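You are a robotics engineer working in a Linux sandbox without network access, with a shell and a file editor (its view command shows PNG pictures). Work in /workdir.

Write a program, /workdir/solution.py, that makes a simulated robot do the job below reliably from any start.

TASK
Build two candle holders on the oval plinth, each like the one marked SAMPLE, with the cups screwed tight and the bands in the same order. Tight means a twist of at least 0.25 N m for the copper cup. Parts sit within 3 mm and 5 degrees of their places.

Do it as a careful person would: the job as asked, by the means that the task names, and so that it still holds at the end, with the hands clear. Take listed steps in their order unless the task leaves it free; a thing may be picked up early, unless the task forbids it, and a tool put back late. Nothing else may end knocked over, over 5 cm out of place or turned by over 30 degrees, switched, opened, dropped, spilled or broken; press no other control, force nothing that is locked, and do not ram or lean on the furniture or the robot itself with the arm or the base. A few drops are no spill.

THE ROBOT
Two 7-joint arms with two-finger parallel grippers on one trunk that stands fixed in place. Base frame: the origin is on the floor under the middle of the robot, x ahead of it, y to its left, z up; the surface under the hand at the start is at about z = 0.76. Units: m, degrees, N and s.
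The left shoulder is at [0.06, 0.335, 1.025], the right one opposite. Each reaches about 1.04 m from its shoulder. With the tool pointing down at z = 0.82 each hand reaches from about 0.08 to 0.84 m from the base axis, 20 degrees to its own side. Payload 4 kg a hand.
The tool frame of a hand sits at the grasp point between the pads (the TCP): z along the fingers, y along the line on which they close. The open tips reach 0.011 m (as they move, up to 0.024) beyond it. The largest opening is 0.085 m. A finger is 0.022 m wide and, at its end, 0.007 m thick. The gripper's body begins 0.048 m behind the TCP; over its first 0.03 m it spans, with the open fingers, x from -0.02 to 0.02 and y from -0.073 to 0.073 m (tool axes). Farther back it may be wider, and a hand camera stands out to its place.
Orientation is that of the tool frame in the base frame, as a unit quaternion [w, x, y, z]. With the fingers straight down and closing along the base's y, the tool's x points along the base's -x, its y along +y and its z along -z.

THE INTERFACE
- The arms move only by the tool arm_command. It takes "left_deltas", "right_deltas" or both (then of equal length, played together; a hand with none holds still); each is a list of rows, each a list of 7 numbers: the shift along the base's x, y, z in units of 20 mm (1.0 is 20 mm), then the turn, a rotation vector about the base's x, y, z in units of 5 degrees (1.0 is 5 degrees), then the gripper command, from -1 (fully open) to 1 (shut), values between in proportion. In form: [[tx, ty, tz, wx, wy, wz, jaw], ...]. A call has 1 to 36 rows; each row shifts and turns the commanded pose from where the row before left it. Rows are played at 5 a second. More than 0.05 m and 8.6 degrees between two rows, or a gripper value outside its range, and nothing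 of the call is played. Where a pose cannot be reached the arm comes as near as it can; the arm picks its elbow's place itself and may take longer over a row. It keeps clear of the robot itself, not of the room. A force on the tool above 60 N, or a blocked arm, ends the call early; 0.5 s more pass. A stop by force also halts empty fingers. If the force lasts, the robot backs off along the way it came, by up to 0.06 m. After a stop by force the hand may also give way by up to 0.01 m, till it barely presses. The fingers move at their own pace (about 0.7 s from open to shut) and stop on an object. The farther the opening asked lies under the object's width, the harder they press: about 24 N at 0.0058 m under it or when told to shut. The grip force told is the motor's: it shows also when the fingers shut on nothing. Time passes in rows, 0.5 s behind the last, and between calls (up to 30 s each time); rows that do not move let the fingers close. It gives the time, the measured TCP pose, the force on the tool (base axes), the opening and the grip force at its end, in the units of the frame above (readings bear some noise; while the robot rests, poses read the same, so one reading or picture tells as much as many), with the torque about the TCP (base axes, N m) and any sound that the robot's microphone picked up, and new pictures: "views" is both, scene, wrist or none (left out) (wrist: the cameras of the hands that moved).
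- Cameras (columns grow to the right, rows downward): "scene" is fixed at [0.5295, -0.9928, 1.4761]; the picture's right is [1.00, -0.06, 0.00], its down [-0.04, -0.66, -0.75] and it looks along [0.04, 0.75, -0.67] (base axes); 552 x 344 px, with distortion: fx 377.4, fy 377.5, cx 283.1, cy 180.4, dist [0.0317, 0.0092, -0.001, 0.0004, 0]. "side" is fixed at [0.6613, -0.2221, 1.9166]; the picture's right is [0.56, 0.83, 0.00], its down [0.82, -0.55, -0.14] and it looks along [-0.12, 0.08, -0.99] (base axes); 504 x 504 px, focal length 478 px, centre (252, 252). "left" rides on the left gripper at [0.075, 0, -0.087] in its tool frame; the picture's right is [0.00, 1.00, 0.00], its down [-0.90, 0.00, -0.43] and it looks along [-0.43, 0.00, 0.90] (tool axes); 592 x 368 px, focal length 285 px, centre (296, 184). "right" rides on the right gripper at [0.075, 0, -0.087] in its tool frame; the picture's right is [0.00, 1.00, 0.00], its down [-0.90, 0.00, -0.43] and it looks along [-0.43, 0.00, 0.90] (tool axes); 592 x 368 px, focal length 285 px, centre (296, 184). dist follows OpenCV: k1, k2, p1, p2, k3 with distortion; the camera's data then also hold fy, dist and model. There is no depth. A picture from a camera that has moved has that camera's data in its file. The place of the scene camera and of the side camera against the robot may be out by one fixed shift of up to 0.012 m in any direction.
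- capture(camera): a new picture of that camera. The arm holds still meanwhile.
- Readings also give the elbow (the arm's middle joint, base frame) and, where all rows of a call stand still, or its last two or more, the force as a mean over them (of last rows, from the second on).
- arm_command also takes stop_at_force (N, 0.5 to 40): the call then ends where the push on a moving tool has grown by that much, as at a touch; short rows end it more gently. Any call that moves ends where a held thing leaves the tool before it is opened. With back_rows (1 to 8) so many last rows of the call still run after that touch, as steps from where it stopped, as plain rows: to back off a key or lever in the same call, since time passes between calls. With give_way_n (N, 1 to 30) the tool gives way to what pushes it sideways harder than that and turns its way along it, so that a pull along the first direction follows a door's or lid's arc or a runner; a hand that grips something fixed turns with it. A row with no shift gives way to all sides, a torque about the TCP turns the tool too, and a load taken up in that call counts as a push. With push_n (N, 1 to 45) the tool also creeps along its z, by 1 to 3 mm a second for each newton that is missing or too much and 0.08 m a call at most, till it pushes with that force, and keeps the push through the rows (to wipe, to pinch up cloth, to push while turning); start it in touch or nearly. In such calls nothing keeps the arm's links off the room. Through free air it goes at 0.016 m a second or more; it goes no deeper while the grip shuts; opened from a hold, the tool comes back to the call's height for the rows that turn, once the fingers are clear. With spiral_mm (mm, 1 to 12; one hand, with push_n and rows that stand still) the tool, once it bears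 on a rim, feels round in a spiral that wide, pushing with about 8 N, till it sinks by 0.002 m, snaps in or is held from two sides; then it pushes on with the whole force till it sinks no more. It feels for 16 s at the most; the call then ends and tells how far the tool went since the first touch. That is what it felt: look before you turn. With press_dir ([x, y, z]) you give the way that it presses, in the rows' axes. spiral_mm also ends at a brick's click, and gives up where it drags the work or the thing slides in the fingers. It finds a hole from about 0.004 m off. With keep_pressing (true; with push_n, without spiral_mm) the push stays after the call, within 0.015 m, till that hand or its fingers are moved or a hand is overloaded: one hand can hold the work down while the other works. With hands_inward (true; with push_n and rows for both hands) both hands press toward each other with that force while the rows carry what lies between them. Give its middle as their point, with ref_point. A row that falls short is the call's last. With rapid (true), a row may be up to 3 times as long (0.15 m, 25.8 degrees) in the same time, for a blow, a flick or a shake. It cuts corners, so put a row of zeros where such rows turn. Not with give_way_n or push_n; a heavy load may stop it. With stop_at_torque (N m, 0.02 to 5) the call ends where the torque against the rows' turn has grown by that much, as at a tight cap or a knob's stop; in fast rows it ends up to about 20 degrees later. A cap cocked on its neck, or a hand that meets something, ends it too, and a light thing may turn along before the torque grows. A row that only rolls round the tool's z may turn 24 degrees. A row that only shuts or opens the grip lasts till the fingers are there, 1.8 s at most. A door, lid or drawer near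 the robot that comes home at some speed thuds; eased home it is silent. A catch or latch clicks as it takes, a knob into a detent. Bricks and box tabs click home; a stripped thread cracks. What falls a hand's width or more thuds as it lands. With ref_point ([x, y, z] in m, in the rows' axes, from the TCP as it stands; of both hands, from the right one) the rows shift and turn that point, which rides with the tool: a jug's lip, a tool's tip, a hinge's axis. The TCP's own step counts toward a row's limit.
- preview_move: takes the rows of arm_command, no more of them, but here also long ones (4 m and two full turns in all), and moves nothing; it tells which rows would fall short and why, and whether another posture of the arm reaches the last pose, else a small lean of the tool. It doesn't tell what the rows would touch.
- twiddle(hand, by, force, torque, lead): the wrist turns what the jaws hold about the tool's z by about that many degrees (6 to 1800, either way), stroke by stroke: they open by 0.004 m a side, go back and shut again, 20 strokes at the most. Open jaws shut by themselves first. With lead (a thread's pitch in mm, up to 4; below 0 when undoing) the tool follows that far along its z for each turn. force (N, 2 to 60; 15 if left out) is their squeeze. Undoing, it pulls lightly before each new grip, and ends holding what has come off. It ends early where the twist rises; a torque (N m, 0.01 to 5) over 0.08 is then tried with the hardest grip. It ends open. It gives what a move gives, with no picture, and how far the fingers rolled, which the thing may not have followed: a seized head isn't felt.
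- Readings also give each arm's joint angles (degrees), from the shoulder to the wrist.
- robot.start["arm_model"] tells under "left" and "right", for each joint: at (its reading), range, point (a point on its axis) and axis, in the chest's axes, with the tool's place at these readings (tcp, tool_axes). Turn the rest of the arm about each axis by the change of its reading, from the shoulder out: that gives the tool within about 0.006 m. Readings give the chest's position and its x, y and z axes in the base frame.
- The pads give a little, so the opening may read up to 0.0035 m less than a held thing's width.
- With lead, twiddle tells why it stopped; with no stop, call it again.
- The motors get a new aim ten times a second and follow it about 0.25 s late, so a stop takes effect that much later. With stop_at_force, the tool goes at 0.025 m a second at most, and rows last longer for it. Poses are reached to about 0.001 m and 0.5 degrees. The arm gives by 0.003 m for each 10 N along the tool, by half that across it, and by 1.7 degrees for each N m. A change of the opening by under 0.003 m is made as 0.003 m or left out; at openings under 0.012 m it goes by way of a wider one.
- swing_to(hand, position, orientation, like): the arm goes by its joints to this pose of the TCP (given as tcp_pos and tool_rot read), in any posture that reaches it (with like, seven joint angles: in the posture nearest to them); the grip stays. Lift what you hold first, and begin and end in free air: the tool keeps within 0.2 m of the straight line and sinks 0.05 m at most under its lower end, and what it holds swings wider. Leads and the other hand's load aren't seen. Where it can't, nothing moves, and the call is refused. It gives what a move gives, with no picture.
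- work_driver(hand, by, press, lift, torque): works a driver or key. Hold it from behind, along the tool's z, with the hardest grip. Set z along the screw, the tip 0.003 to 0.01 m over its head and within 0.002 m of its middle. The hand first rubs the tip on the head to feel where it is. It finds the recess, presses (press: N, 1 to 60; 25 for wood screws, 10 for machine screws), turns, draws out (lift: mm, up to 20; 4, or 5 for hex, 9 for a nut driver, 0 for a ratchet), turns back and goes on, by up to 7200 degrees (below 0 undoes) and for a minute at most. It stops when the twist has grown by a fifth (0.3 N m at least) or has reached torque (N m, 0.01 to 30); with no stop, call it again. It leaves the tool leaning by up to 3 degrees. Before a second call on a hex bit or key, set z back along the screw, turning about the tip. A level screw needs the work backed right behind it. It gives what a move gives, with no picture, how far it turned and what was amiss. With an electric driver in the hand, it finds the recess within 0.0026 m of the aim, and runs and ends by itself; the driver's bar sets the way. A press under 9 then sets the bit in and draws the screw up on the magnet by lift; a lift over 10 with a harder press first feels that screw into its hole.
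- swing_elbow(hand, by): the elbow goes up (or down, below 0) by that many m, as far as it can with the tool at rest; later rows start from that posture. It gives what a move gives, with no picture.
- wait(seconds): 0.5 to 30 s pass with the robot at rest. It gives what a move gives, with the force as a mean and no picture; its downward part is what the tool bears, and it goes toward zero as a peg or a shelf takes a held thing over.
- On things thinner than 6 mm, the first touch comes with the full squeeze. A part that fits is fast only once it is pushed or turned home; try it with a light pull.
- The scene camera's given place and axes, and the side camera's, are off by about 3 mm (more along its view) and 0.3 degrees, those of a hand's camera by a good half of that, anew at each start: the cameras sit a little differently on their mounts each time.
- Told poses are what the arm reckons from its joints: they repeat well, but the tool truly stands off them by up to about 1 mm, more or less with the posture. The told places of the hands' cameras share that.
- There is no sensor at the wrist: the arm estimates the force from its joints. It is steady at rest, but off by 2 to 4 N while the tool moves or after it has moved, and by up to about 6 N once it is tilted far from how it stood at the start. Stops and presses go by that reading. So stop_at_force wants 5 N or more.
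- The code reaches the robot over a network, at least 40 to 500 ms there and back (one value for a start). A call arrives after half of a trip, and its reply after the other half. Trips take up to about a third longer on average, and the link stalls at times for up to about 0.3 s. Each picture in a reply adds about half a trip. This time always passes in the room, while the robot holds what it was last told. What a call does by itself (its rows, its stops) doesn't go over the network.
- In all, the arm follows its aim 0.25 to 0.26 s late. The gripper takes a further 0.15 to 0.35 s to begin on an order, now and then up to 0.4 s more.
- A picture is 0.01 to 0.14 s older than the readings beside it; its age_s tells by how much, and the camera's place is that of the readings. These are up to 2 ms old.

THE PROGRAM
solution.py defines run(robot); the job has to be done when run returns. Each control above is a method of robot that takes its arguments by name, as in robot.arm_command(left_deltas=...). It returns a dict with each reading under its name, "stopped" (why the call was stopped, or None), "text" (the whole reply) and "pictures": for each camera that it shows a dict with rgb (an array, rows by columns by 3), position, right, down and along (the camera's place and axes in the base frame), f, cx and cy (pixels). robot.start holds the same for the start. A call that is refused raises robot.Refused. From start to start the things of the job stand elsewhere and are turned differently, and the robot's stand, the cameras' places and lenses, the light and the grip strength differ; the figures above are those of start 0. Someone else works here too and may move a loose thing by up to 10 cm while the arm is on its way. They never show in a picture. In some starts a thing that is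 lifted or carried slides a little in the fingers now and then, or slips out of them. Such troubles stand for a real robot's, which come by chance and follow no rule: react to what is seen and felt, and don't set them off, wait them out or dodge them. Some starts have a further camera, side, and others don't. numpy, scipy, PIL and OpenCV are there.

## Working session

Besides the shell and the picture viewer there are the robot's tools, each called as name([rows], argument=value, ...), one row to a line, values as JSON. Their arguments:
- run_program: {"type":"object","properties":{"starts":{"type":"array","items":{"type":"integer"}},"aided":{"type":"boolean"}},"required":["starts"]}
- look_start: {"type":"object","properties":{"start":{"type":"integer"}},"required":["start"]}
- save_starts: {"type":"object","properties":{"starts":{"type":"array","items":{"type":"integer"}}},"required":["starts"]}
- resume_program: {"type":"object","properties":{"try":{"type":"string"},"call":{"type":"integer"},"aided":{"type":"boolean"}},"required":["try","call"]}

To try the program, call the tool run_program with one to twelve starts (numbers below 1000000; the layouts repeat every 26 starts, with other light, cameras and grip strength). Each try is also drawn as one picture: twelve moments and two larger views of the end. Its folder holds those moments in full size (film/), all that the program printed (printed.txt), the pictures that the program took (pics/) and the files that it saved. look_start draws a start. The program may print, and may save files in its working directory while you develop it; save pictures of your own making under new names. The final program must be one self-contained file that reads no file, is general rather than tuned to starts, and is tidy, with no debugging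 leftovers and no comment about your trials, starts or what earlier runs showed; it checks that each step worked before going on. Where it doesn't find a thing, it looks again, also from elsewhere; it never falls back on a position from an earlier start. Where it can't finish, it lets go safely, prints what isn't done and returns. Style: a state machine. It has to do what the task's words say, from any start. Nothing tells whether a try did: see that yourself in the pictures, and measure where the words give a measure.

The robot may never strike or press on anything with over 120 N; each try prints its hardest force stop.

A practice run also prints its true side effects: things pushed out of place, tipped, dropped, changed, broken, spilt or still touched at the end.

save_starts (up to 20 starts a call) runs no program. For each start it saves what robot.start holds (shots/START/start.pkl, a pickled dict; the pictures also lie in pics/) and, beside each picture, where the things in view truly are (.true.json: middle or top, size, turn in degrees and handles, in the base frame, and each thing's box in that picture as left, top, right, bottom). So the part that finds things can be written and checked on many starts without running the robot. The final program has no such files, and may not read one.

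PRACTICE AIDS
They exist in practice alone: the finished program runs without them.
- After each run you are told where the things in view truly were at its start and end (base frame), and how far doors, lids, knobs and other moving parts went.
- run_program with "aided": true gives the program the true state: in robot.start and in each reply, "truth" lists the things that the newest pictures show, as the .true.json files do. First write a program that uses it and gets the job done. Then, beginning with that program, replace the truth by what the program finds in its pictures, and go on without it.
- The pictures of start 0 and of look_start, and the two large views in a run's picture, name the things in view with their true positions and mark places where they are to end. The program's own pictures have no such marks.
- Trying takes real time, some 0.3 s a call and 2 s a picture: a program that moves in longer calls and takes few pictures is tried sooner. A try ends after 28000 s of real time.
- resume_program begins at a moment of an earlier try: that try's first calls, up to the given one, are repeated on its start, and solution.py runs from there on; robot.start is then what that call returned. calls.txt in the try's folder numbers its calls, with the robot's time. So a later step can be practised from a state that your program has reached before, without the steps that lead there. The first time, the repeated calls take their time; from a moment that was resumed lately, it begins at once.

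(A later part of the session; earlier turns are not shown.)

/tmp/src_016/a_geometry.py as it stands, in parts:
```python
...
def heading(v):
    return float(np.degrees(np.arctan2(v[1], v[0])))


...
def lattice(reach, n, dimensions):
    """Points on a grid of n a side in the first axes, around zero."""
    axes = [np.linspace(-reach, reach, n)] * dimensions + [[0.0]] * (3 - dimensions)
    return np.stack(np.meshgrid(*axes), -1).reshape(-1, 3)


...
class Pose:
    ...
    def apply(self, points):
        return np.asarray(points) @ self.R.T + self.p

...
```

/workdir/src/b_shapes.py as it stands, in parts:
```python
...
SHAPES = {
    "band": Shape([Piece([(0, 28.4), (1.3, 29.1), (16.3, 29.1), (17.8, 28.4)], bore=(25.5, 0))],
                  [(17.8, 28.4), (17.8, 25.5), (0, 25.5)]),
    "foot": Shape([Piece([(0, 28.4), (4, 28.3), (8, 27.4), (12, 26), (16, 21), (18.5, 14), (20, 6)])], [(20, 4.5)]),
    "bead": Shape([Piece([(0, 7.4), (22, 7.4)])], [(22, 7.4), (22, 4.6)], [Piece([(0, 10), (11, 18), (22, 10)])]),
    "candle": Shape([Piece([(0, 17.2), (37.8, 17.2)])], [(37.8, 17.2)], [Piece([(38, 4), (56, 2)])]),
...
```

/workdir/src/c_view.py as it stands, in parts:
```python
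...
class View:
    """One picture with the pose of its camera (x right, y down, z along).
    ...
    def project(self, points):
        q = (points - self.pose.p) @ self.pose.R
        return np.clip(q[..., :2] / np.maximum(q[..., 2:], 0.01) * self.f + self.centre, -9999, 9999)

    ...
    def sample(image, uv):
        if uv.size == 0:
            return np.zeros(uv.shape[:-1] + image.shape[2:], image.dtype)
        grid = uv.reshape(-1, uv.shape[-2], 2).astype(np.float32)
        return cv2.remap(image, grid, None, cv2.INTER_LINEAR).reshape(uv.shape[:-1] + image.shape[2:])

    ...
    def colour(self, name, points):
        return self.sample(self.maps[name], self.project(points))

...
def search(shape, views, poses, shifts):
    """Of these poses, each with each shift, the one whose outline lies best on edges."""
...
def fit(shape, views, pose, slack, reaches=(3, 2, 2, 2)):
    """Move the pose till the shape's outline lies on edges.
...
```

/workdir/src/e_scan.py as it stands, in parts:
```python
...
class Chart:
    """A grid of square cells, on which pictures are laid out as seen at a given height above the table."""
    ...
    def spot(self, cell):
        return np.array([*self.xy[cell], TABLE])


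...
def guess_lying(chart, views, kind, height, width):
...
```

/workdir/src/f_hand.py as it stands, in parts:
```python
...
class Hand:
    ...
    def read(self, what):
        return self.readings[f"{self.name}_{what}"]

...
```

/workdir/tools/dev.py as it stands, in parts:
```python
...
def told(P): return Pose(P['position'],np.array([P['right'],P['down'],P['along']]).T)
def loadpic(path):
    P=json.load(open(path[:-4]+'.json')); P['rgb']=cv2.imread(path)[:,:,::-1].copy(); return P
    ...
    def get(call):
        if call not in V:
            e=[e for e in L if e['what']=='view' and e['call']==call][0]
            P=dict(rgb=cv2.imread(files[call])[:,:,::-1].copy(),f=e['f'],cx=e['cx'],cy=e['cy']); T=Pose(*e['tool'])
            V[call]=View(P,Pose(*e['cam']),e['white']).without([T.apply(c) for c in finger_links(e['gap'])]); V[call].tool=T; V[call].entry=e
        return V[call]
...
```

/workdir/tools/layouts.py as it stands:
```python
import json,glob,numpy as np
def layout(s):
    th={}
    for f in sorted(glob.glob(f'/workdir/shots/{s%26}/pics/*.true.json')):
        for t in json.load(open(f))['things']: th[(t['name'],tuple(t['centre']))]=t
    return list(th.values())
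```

```bash
cd /workdir && cat > tools/mklayouts.py <<'E'
exec(open('/workdir/tools/dev.py').read()); exec(open('/workdir/tools/layouts.py').read())
OUT={}
for s in range(26):
    P=loadpic(f'/workdir/shots/{s}/pics/000_scene.png'); P['f']=P.get('f') or P.get('fx')
    if P.get('dist') is not None:
        K=np.array([[P['f'],0,P['cx']],[0,P.get('fy',P['f']),P['cy']],[0,0,1]]); P['rgb']=cv2.undistort(P['rgb'],K,np.array(P['dist']))
    T=layout(s); v0=View(P,told(P)); uv=v0.project(lattice(0.1,15,2)+(0.62,0,0.76)); white=np.median(v0.sample(v0.rgb,uv),0)
    v=View(P,told(P),white); things=[]
    for t in T:
        n=t['name']; c=np.array(t['centre']); kind=[k for k in ('plinth','foot','bead','band','candle','cup') if k in n]
        if not kind: continue
        kind=kind[0]
        if kind=='cup' and t['tilt']>45: things.append((kind,None,c,t['yaw'],True))
        else: things.append((kind,n.split()[0] if kind=='band' else None,c,t['yaw'],False))
    ch=Chart((0.35,-0.7),(0.9,0.6),0.003)
    G=[(poses[4].apply(Z*0.0565),poses) for k,poses,r in guess_lying(ch,[v],'cup',0.027,0.05)]
    known=[t for t in things if t[0]=='cup']
    res=[]
    for m,poses in G:
        pose=search(SHAPES['cup'],[v],poses,lattice(0.012,13,2)); pose,sup=fit(SHAPES['cup'],[v],pose,(0.5,3,3,5,0,0)); res.append((pose.apply(Z*0.0565),heading(pose.axis),sup))
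    ch=Chart((0.6,-0.6),(1.1,0.6),0.004)
    sc=cv2.blur(ch.colour([v],'pink',0.207)[0],(7,7))*cv2.blur(ch.colour([v],'copper',0.1)[0],(7,7))*cv2.blur(ch.colour([v],'pink',0.166)[0],(5,5))
    smp=ch.spot(np.unravel_index(np.argmax(sc),sc.shape))
    pl=things[0][2]
    print(s,[(np.round(t[2][:2],2).tolist(),t[3],t[4]) for t in known],'|',[(np.round(m[:2],2).tolist(),round(h),round(su,2)) for m,h,su in res[:3]],'smp',np.round(smp[:2]-pl[:2],2))
    OUT[s]=(things,res,smp)
pickle.dump(OUT,open('/workdir/tools/layouts.pkl','wb'))
E
python3 tools/mklayouts.py
```

```text
0 [([0.7, 0.12], -68.0, False)] | [([0.7, 0.13], -99, 0.46), ([0.84, 0.61], 94, 0.55), ([0.72, 0.25], -101, 0.45)] smp [ 0.13 -0.09]
1 [([0.72, 0.16], 67.0, True)] | [([0.64, -0.35], -65, 0.65), ([0.91, -0.16], -10, 0.57), ([0.69, 0.18], -110, 0.63)] smp [ 0.13 -0.02]
2 [([0.76, 0.22], -4.0, True)] | [([0.63, -0.56], 101, 0.6), ([0.47, 0.34], -84, 0.36), ([0.75, 0.21], 4, 0.57)] smp [ 0.1  -0.15]
3 [([0.5, 0.34], 53.0, True)] | [([0.52, 0.33], 54, 0.74), ([0.55, -0.45], 123, 0.5), ([0.72, -0.1], 7, 0.41)] smp [ 0.19 -0.05]
4 [([0.79, 0.31], -134.0, True)] | [([0.77, 0.33], -148, 0.58), ([0.45, 0.6], -83, 0.45), ([0.81, -0.71], 97, 0.38)] smp [ 0.17 -0.04]
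5 [([0.73, 0.21], -156.0, True)] | [([0.73, 0.21], 19, 0.65), ([0.44, -0.49], 89, 0.4), ([0.83, -0.72], -9, 0.4)] smp [ 0.25 -0.02]
6 [([0.76, 0.26], -86.0, False)] | [([0.75, 0.25], -126, 0.52), ([0.78, -0.43], 19, 0.57), ([0.74, -0.44], -167, 0.67)] smp [ 0.1 -0.1]
7 [([0.71, 0.16], -166.0, True)] | [([0.71, 0.16], -166, 0.62), ([0.66, -0.4], 169, 0.46), ([0.6, -0.71], 169, 0.41)] smp [ 0.16 -0.04]
8 [([0.71, 0.36], -84.0, False)] | [([0.71, 0.37], 76, 0.65), ([0.72, 0.42], 80, 0.55), ([0.4, -0.35], 95, 0.32)] smp [ 0.19 -0.2 ]
9 [([0.7, 0.23], 177.0, True)] | [([0.7, -0.35], -131, 0.69), ([0.67, 0.24], 180, 0.54), ([0.84, -0.16], -29, 0.6)] smp [ 0.11 -0.07]
10 [([0.73, 0.2], 1.0, True)] | [([0.71, 0.16], 170, 0.7), ([0.72, -0.45], 157, 0.64), ([0.89, -0.13], -127, 0.55)] smp [ 0.14 -0.07]
11 [([0.72, 0.48], 6.0, True)] | [([0.74, -0.34], -43, 0.75), ([0.72, 0.47], 17, 0.58), ([0.86, 0.0], -137, 0.6)] smp [ 0.17 -0.03]
12 [([0.71, 0.36], 9.0, True)] | [([0.7, -0.21], -92, 0.57), ([0.72, 0.34], -173, 0.61), ([0.71, -0.19], 83, 0.47)] smp [ 0.14 -0.05]
13 [([0.51, 0.09], 83.0, True)] | [([0.51, 0.1], 82, 0.64), ([0.55, -0.21], -178, 0.59), ([0.43, -0.62], 15, 0.43)] smp [ 0.16 -0.07]
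14 [([0.6, 0.23], -75.0, True)] | [([0.65, -0.37], 83, 0.63), ([0.89, -0.71], -176, 0.49), ([0.64, -0.41], 80, 0.72)] smp [ 0.13 -0.05]
15 [([0.66, 0.19], 67.0, True)] | [([0.65, 0.17], 65, 0.5), ([0.75, -0.4], 60, 0.38), ([0.86, -0.22], -123, 0.53)] smp [ 0.1  -0.14]
16 [([0.77, 0.23], 8.0, True)] | [([0.75, -0.37], -108, 0.55), ([0.8, 0.22], -102, 0.41), ([0.87, -0.17], -118, 0.55)] smp [ 0.15 -0.1 ]
17 [([0.7, 0.19], 176.0, True)] | [([0.71, 0.18], -5, 0.77), ([0.72, -0.42], 2, 0.76), ([0.49, -0.44], 88, 0.42)] smp [ 0.1  -0.07]
18 [([0.72, 0.14], 79.0, True)] | [([0.72, 0.13], 79, 0.7), ([0.66, -0.3], -3, 0.58), ([0.6, -0.29], 158, 0.57)] smp [ 0.15 -0.12]
19 [([0.58, 0.36], 81.0, True)] | [([0.58, 0.35], 79, 0.63), ([0.9, -0.13], -11, 0.5), ([0.86, -0.15], -110, 0.58)] smp [ 0.11 -0.11]
20 [([0.7, 0.3], -9.0, True)] | [([0.7, 0.3], -9, 0.73), ([0.55, -0.4], -42, 0.73), ([0.53, -0.33], 96, 0.54)] smp [0.03 0.13]
21 [([0.55, 0.25], -175.0, True)] | [([0.54, -0.37], 95, 0.45), ([0.53, -0.46], -89, 0.6), ([0.54, 0.27], 6, 0.55)] smp [ 0.12 -0.02]
22 [([0.76, 0.23], 119.0, True)] | [([0.9, -0.2], -5, 0.52), ([0.86, -0.21], -120, 0.57), ([0.45, 0.31], -171, 0.54)] smp [ 0.15 -0.13]
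23 [([0.62, 0.32], -89.0, True)] | [([0.68, -0.31], 136, 0.42), ([0.61, 0.32], -90, 0.56), ([0.73, -0.35], -40, 0.56)] smp [ 0.12 -0.06]
24 [([0.53, -0.01], -177.0, True)] | [([0.53, -0.02], -179, 0.71), ([0.72, -0.34], 35, 0.63), ([0.67, -0.35], 150, 0.5)] smp [-0.02  0.02]
25 [([0.64, -0.01], 149.0, True)] | [([0.64, -0.01], 150, 0.59), ([0.66, -0.42], 99, 0.57), ([0.39, -0.37], -89, 0.45)] smp [0.05 0.17]
```

```bash
cd /workdir && wc -l src/*.py && cat src/a_geometry.py src/b_shapes.py
```

```text
   85 src/a_geometry.py
  110 src/b_shapes.py
  139 src/c_view.py
   31 src/d_calibrate.py
  215 src/e_scan.py
  188 src/f_hand.py
   53 src/g_room.py
  180 src/h_plan.py
  480 src/i_job.py
 1481 total
import copy

import cv2
import numpy as np
from scipy import ndimage
from scipy.spatial.transform import Rotation

X, Y, Z = np.eye(3)
TABLE = 0.76


# ---------------------------------------------------------------- geometry

def turn(axis, degrees):
    return Rotation.from_rotvec(np.asarray(axis, float) * degrees, degrees=True).as_matrix()


def unit(v):
    return v / np.maximum(np.linalg.norm(v, axis=-1, keepdims=True), 1e-12)


def heading(v):
    return float(np.degrees(np.arctan2(v[1], v[0])))


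def level(degrees):
    """The level unit vector with this heading."""
    return np.array([np.cos(np.radians(degrees)), np.sin(np.radians(degrees)), 0])


def apart(a, b):
    """Distance between two points, seen from above."""
    return float(np.hypot(a[0] - b[0], a[1] - b[1]))


def angle(a, b):
    return float(np.degrees(np.arccos(np.clip(unit(a) @ unit(b), -1, 1))))


def swing(a, b):
    """The smallest rotation that takes direction a to direction b."""
    axis = np.cross(a, b)
    return turn(unit(axis) if np.linalg.norm(axis) > 1e-9 else X, angle(a, b))


def lattice(reach, n, dimensions):
    """Points on a grid of n a side in the first axes, around zero."""
    axes = [np.linspace(-reach, reach, n)] * dimensions + [[0.0]] * (3 - dimensions)
    return np.stack(np.meshgrid(*axes), -1).reshape(-1, 3)


def circle(z, radius, n=24):
    """Points round the z axis; mm in, m out."""
    a = (np.arange(n) + 0.5) * 2 * np.pi / n
    return np.column_stack([radius * np.cos(a), radius * np.sin(a), np.full(n, z)]) / 1000


def ramp(value, zero, one):
    return np.clip((value - zero) / (one - zero), 0, 1)


class Pose:
    """A rigid frame: origin p and axes R."""

    def __init__(self, p=(0, 0, 0), R=np.eye(3)):
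        self.p, self.R = np.array(p, float), np.array(R, float)

    def __mul__(self, other):
        return Pose(self.p + self.R @ other.p, self.R @ other.R)

    def inverse(self):
        return Pose(-self.R.T @ self.p, self.R.T)

    def apply(self, points):
        return np.asarray(points) @ self.R.T + self.p

    def shifted(self, by):
        return Pose(self.p + by, self.R)

    def turned(self, R, pivot):
        return Pose(pivot + R @ (self.p - pivot), R @ self.R)

    @property
    def axis(self):
        return self.R[:, 2]


# ---------------------------------------------------------------- shapes of the parts (mm)

class Piece:
    """A convex turned body: a profile of (z, radius), a bore (radius, from z), a stretch and a place along x."""

    def __init__(self, profile, bore=(0, 0), stretch=0.0, x=0.0):
        self.z, self.r = np.array(profile, float).T / 1000
        self.bore, self.stretch, self.x = np.array(bore) / 1000, stretch / 1000, x / 1000
        self.cloud = np.vstack([self.ring(z, r) for z, r in profile])

    def ring(self, z, radius):
        points = circle(z, radius, 48)
        return points + (self.x + self.stretch * np.sign(points[:, :1])) * X

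    def contains(self, points, skin):
        z = points[..., 2]
        rho = np.hypot(np.maximum(np.abs(points[..., 0] - self.x) - self.stretch, 0), points[..., 1])
        solid = (z > self.z[0] + skin) & (z < self.z[-1] - skin) & (rho < np.interp(z, self.z, self.r) - skin)
        return solid & ~((rho < self.bore[0] + skin) & (z > self.bore[1] - skin)) if self.bore[0] else solid


class Shape:
    """A part as pieces and sharp rims (z, radius) of its first piece; the origin is the middle of its underside.

    Extras take up room but have no edges that a picture can be trusted to show.
    """

    RAY = np.concatenate([np.arange(1, 21) * 0.002, 0.04 + np.arange(1, 31) * 0.005])

    def __init__(self, pieces, rims, extras=()):
        self.pieces, self.solids = pieces, [*pieces, *extras]
        self.rims = [pieces[0].ring(z, r) for z, r in rims]
        self.cloud = np.vstack([piece.cloud for piece in self.solids])
        self.height = max(piece.z[-1] for piece in pieces)
        self.radius = self.cloud[:, 1].max()

    def outline(self, view, pose):
        """Visible points on the silhouette and the rims, and their normals in the picture."""
        loops = [pose.apply(rim) for rim in self.rims]
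        for piece in self.pieces:
            cloud = pose.apply(piece.cloud)
            loops.append(cloud[cv2.convexHull(view.project(cloud).astype(np.float32), returnPoints=False)[:, 0]])
        points, normals = [], []
        for loop in loops:
            loop = np.vstack([loop, loop[:1]])
            steps = np.diff(view.project(loop), axis=0)
            run = np.concatenate([[0], np.cumsum(np.linalg.norm(steps, axis=1))])
            at = np.linspace(0, run[-1], int(np.clip(run[-1] / 3, 12, 160)), endpoint=False)
            points.append(np.column_stack([np.interp(at, run, loop[:, k]) for k in range(3)]))
            way = steps[np.clip(np.searchsorted(run, at, "right") - 1, 0, len(steps) - 1)]
            normals.append(unit(way[:, ::-1] * [1, -1]))
        points, normals = np.vstack(points), np.vstack(normals)
        seen = view.shows(points) & ~self.hides(pose, points, view.pose.p, 0.0003)
        return points[seen], normals[seen]

    def hides(self, pose, points, eye, skin):
        """Which of the points the shape, at this pose and less a skin, hides from the eye."""
        rays = pose.inverse().apply(points[:, None] + unit(eye - points)[:, None] * self.RAY[:, None])
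        return np.any([piece.contains(rays, skin).any(axis=1) for piece in self.pieces], axis=0)


def rod(x):
    return Piece([(16, 3), (67, 3)], x=x)


SHAPES = {
    "band": Shape([Piece([(0, 28.4), (1.3, 29.1), (16.3, 29.1), (17.8, 28.4)], bore=(25.5, 0))],
                  [(17.8, 28.4), (17.8, 25.5), (0, 25.5)]),
    "foot": Shape([Piece([(0, 28.4), (4, 28.3), (8, 27.4), (12, 26), (16, 21), (18.5, 14), (20, 6)])], [(20, 4.5)]),
    "bead": Shape([Piece([(0, 7.4), (22, 7.4)])], [(22, 7.4), (22, 4.6)], [Piece([(0, 10), (11, 18), (22, 10)])]),
    "candle": Shape([Piece([(0, 17.2), (37.8, 17.2)])], [(37.8, 17.2)], [Piece([(38, 4), (56, 2)])]),
    "cup": Shape([Piece([(35.5, 24.7), (108, 24.7), (113, 23)]), Piece([(0, 25.6), (2.7, 28.5), (35.5, 28.5)])],
                 [(113, 23), (113, 19.3), (35.5, 28.5)]),
    "plinth": Shape([Piece([(0, 43), (16, 43)], stretch=56), rod(-55), rod(55)], [(16, 43)]),
    "sample": Shape([Piece([(2.7, 28.5), (108, 28.5)]), Piece([(113, 17.2), (135, 17.2)])], [(36, 28.5), (135, 17.2)],
                    [Piece([(-100, 50), (-42, 50)]), Piece([(0, 30), (113, 30)]), Piece([(135, 4), (153, 4)])]),
}


class Thing:
    """A part in the room; merit tells how well the pictures bear it out."""

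    def __init__(self, kind, pose, colour=None, merit=0.0):
        self.kind, self.pose, self.colour, self.merit = kind, pose, colour, merit
        self.shape = SHAPES[kind]

    @property
    def middle(self):
        return self.pose.apply(Z * self.shape.height / 2)

    @property
    def upright(self):
        return angle(self.pose.axis, Z) < 20

    @property
    def name(self):
        return f"{self.colour} band" if self.colour else self.kind

    def prisms(self):
        """The room that it takes up, as rows of: both ends of a level line, a radius round it and a top."""
        rows = []
        for piece in self.shape.solids:
            radius = piece.r.max()
            inset = 0 if self.upright else min(radius / 2, np.ptp(piece.z) / 2)
            a = self.pose.apply([piece.x - piece.stretch, 0, piece.z[0] + inset])
            b = self.pose.apply([piece.x + piece.stretch, 0, piece.z[-1] - inset])
            rows.append([*a[:2], *b[:2], radius, self.pose.apply(piece.cloud)[:, 2].max()])
        return rows
```

```bash
cd /workdir && cat src/c_view.py src/d_calibrate.py
```

```text
# ---------------------------------------------------------------- pictures and edge fitting

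EDGE = 0.025


class View:
    """One picture with the pose of its camera (x right, y down, z along).

    Colours are told against white, the table's colour in this camera.
    """

    def __init__(self, picture, pose, white=(1, 1, 1)):
        self.pose, self.f = pose, picture["f"]
        self.centre = np.array([picture["cx"], picture["cy"]]) - 0.5
        self.rgb = cv2.GaussianBlur(picture["rgb"].astype(np.float32), (0, 0), 0.7)
        self.tone = np.log(self.rgb + 60)
        self.slopes = [cv2.Sobel(self.tone, cv2.CV_32F, *d, scale=1 / 8) for d in ((1, 0), (0, 1))]
        tint = np.log((self.rgb + 10) / (np.float32(white) + 10))
        red, yellow = tint[..., 0] - tint[..., 1], tint[..., 1] - tint[..., 2]
        light = tint.mean(axis=2)
        self.maps = {
            "light": light,
            "pink": ramp(red - yellow, 0.15, 0.28) * ramp(-yellow, 0.05, 0.13),
            "copper": ramp(red, 0.07, 0.14) * ramp(yellow, -0.04, 0.02),
            "brass": ramp(yellow - red, 0.05, 0.13) * ramp(yellow, 0.03, 0.1),
            "strange": ramp(np.hypot(red, yellow), 0.07, 0.12) * ramp(light, 0.15, 0.05),
            "dark": ramp(light, -0.15, -0.25),
        }
        self.clear = np.zeros(self.rgb.shape[:2], np.uint8)
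        self.clear[3:-3, 3:-3] = 1
        self.blockers = []

    def without(self, clouds):
        """The same view with the convex bodies round these point clouds masked out."""
        view = copy.copy(self)
        view.clear = self.clear.copy()
        for cloud in clouds:
            corners = cv2.convexHull(np.round(self.project(cloud)).astype(np.int32))
            cv2.fillConvexPoly(view.clear, corners, 0)
            cv2.polylines(view.clear, [corners], True, 0, 5)
        return view

    def behind(self, things):
        """The same view, blind to what these things hide."""
        view = copy.copy(self)
        view.blockers = things
        return view

    def project(self, points):
        q = (points - self.pose.p) @ self.pose.R
        return np.clip(q[..., :2] / np.maximum(q[..., 2:], 0.01) * self.f + self.centre, -9999, 9999)

    @staticmethod
    def sample(image, uv):
        if uv.size == 0:
            return np.zeros(uv.shape[:-1] + image.shape[2:], image.dtype)
        grid = uv.reshape(-1, uv.shape[-2], 2).astype(np.float32)
        return cv2.remap(image, grid, None, cv2.INTER_LINEAR).reshape(uv.shape[:-1] + image.shape[2:])

    def shows(self, points):
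        seen = self.sample(self.clear, self.project(points)) > 0
        for thing in self.blockers:
            seen[seen] = ~thing.shape.hides(thing.pose, points[seen], self.pose.p, -0.001)
        return seen

    def colour(self, name, points):
        return self.sample(self.maps[name], self.project(points))

    def edges(self, uv, normals):
        """Strength of the edges at these pixels, as far as they run square to the normals."""
        du, dv = (self.sample(slope, uv) for slope in self.slopes)
        nu, nv = normals[..., :1], normals[..., 1:]
        across, along = (np.linalg.norm(s, axis=-1) for s in (du * nu + dv * nv, dv * nu - du * nv))
        return np.maximum(across - 0.7 * along, 0)

    def nearest_edges(self, points, normals, reach):
        """Offset to the likeliest edge within reach (pixels) of each point, and how far to trust it."""
        offsets = np.arange(-reach - 0.5, reach + 0.75, 0.5)
        strength = self.edges(self.project(points)[:, None] + normals[:, None] * offsets[:, None], normals[:, None])
        before, here, after = strength[:, :-2], strength[:, 1:-1], strength[:, 2:]
        trust = here / (here + EDGE) * ((here >= before) & (here > after))
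        best = np.argmax(trust * np.exp(-0.5 * (offsets[1:-1] / (0.7 * reach)) ** 2), axis=1)
        a, b, c, trust = (m[np.arange(len(points)), best] for m in (before, here, after, trust))
        return offsets[1:-1][best] + np.clip(0.25 * (a - c) / np.minimum(a - 2 * b + c, -1e-9), -0.5, 0.5), trust

    def jacobian(self, points, normals, pivot):
        """Pixels along the normals for each metre of shift and radian of turn about the pivot."""
        q = (points - self.pose.p) @ self.pose.R
        pull = np.column_stack([normals, -(normals * q[:, :2]).sum(axis=1) / q[:, 2]]) * self.f / q[:, 2:]
        pull = pull @ self.pose.R.T
        return np.hstack([pull, np.cross(points - pivot, pull)])


def search(shape, views, poses, shifts):
    """Of these poses, each with each shift, the one whose outline lies best on edges."""
    scores = np.zeros((len(poses), len(shifts)))
    for score, pose in zip(scores, poses):
        count = 20
        for view in views:
            points, normals = shape.outline(view, pose)
            strength = view.edges(view.project(points + shifts[:, None]), normals)
            score += (strength / (strength + 2 * EDGE)).sum(axis=1)
            count += len(points)
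        score /= count
    which, shift = np.unravel_index(np.argmax(scores), scores.shape)
    return poses[which].shifted(shifts[shift])


def fit(shape, views, pose, slack, reaches=(3, 2, 2, 2)):
    """Move the pose till the shape's outline lies on edges.

    slack is how far it may plausibly go along its own x, y, z (mm) and about them (degrees).
    Returns the pose and the share of the outline that edges bear out.
    """
    freedom = np.kron(np.diag([0.001, np.pi / 180]), pose.R) * slack
    moved, support = np.zeros(6), 0.0
    for reach in reaches:
        pivot = pose.apply(Z * shape.height / 2)
        rows, gaps, trusts = [], [], []
        for view in views:
            points, normals = shape.outline(view, pose)
            gap, trust = view.nearest_edges(points, normals, reach)
            rows.append(view.jacobian(points, normals, pivot) @ freedom)
            gaps.append(gap)
            trusts.append(trust)
        rows, gaps, trusts = np.vstack(rows), np.concatenate(gaps), np.concatenate(trusts)
        if len(gaps) < 12:
            return pose, 0.0
        step = np.zeros(6)
        for scale in (reach, 0.5 * reach, 0.3 * reach, 0.3 * reach):
            weights = trusts ** 2 / (1 + ((gaps - rows @ step) / scale) ** 2) ** 2
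            step = np.linalg.solve(rows.T @ (rows * weights[:, None]) + np.eye(6), rows.T @ (weights * gaps) - moved)
        moved += step
        support = float(np.mean(np.minimum(2 * trusts, 1) ** 2 * np.exp(-0.5 * (gaps - rows @ step) ** 2)))
        shift, spin = np.split(freedom @ step, 2)
        pose = pose.turned(Rotation.from_rotvec(spin).as_matrix(), pivot).shifted(shift)
    return pose, support


# ---------------------------------------------------------------- the hand camera's true place

MOUNT = Pose([0.075, 0, -0.087], turn(Y, -25.5) @ turn(Z, 90))

# Edges of an open finger's pad in the tool frame (mm): from, to, the way to the brighter side.
PAD_EDGES = [((11, 43.9, -24), (11, 43.9, 4), Y), ((11, 49.05, -24), (11, 49.05, -6), -Y),
             ((-10.8, 42.5, -22), (-10.8, 42.5, 4), -X), ((-6, 42.5, 11), (6, 42.5, 11), Z),
             ((11, 43, 7.45), (11, 47, 7.45), Z)]


def find_mount(pictures):
    """The camera's pose in the tool frame, from where these pictures show the open fingers."""
    view = View(pictures[0], MOUNT)
    greys = [cv2.GaussianBlur(picture["rgb"].mean(axis=2, dtype=np.float32), (0, 0), 0.8) for picture in pictures]
    points, normals = [], []
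    for first, last, bright in PAD_EDGES:
        for mirror in ([1, 1, 1], [1, -1, 1]):
            line = np.linspace(first, last, 12) * mirror / 1000
            uv = view.project(line)
            normal = unit(uv[-1] - uv[0])[::-1] * [1, -1]
            points += list(line)
            normals += [normal * np.sign((view.project(line[0] + bright * mirror / 1000) - uv[0]) @ normal)] * 12
    shift = np.zeros(3)
    for reach, n, width in ((0.008, 21, 2), (0.001, 11, 1), (0.0002, 7, 1)):
        shifts = shift + lattice(reach, n, 3)
        uv, step = view.project(np.array(points) + shifts[:, None]), width * np.array(normals)
        rises = np.hstack([view.sample(grey, uv + step) - view.sample(grey, uv - step) for grey in greys])
        shift = shifts[np.argmax((np.sign(rises) * np.sqrt(np.abs(rises))).sum(axis=1))]
    return MOUNT.shifted(-shift)
```

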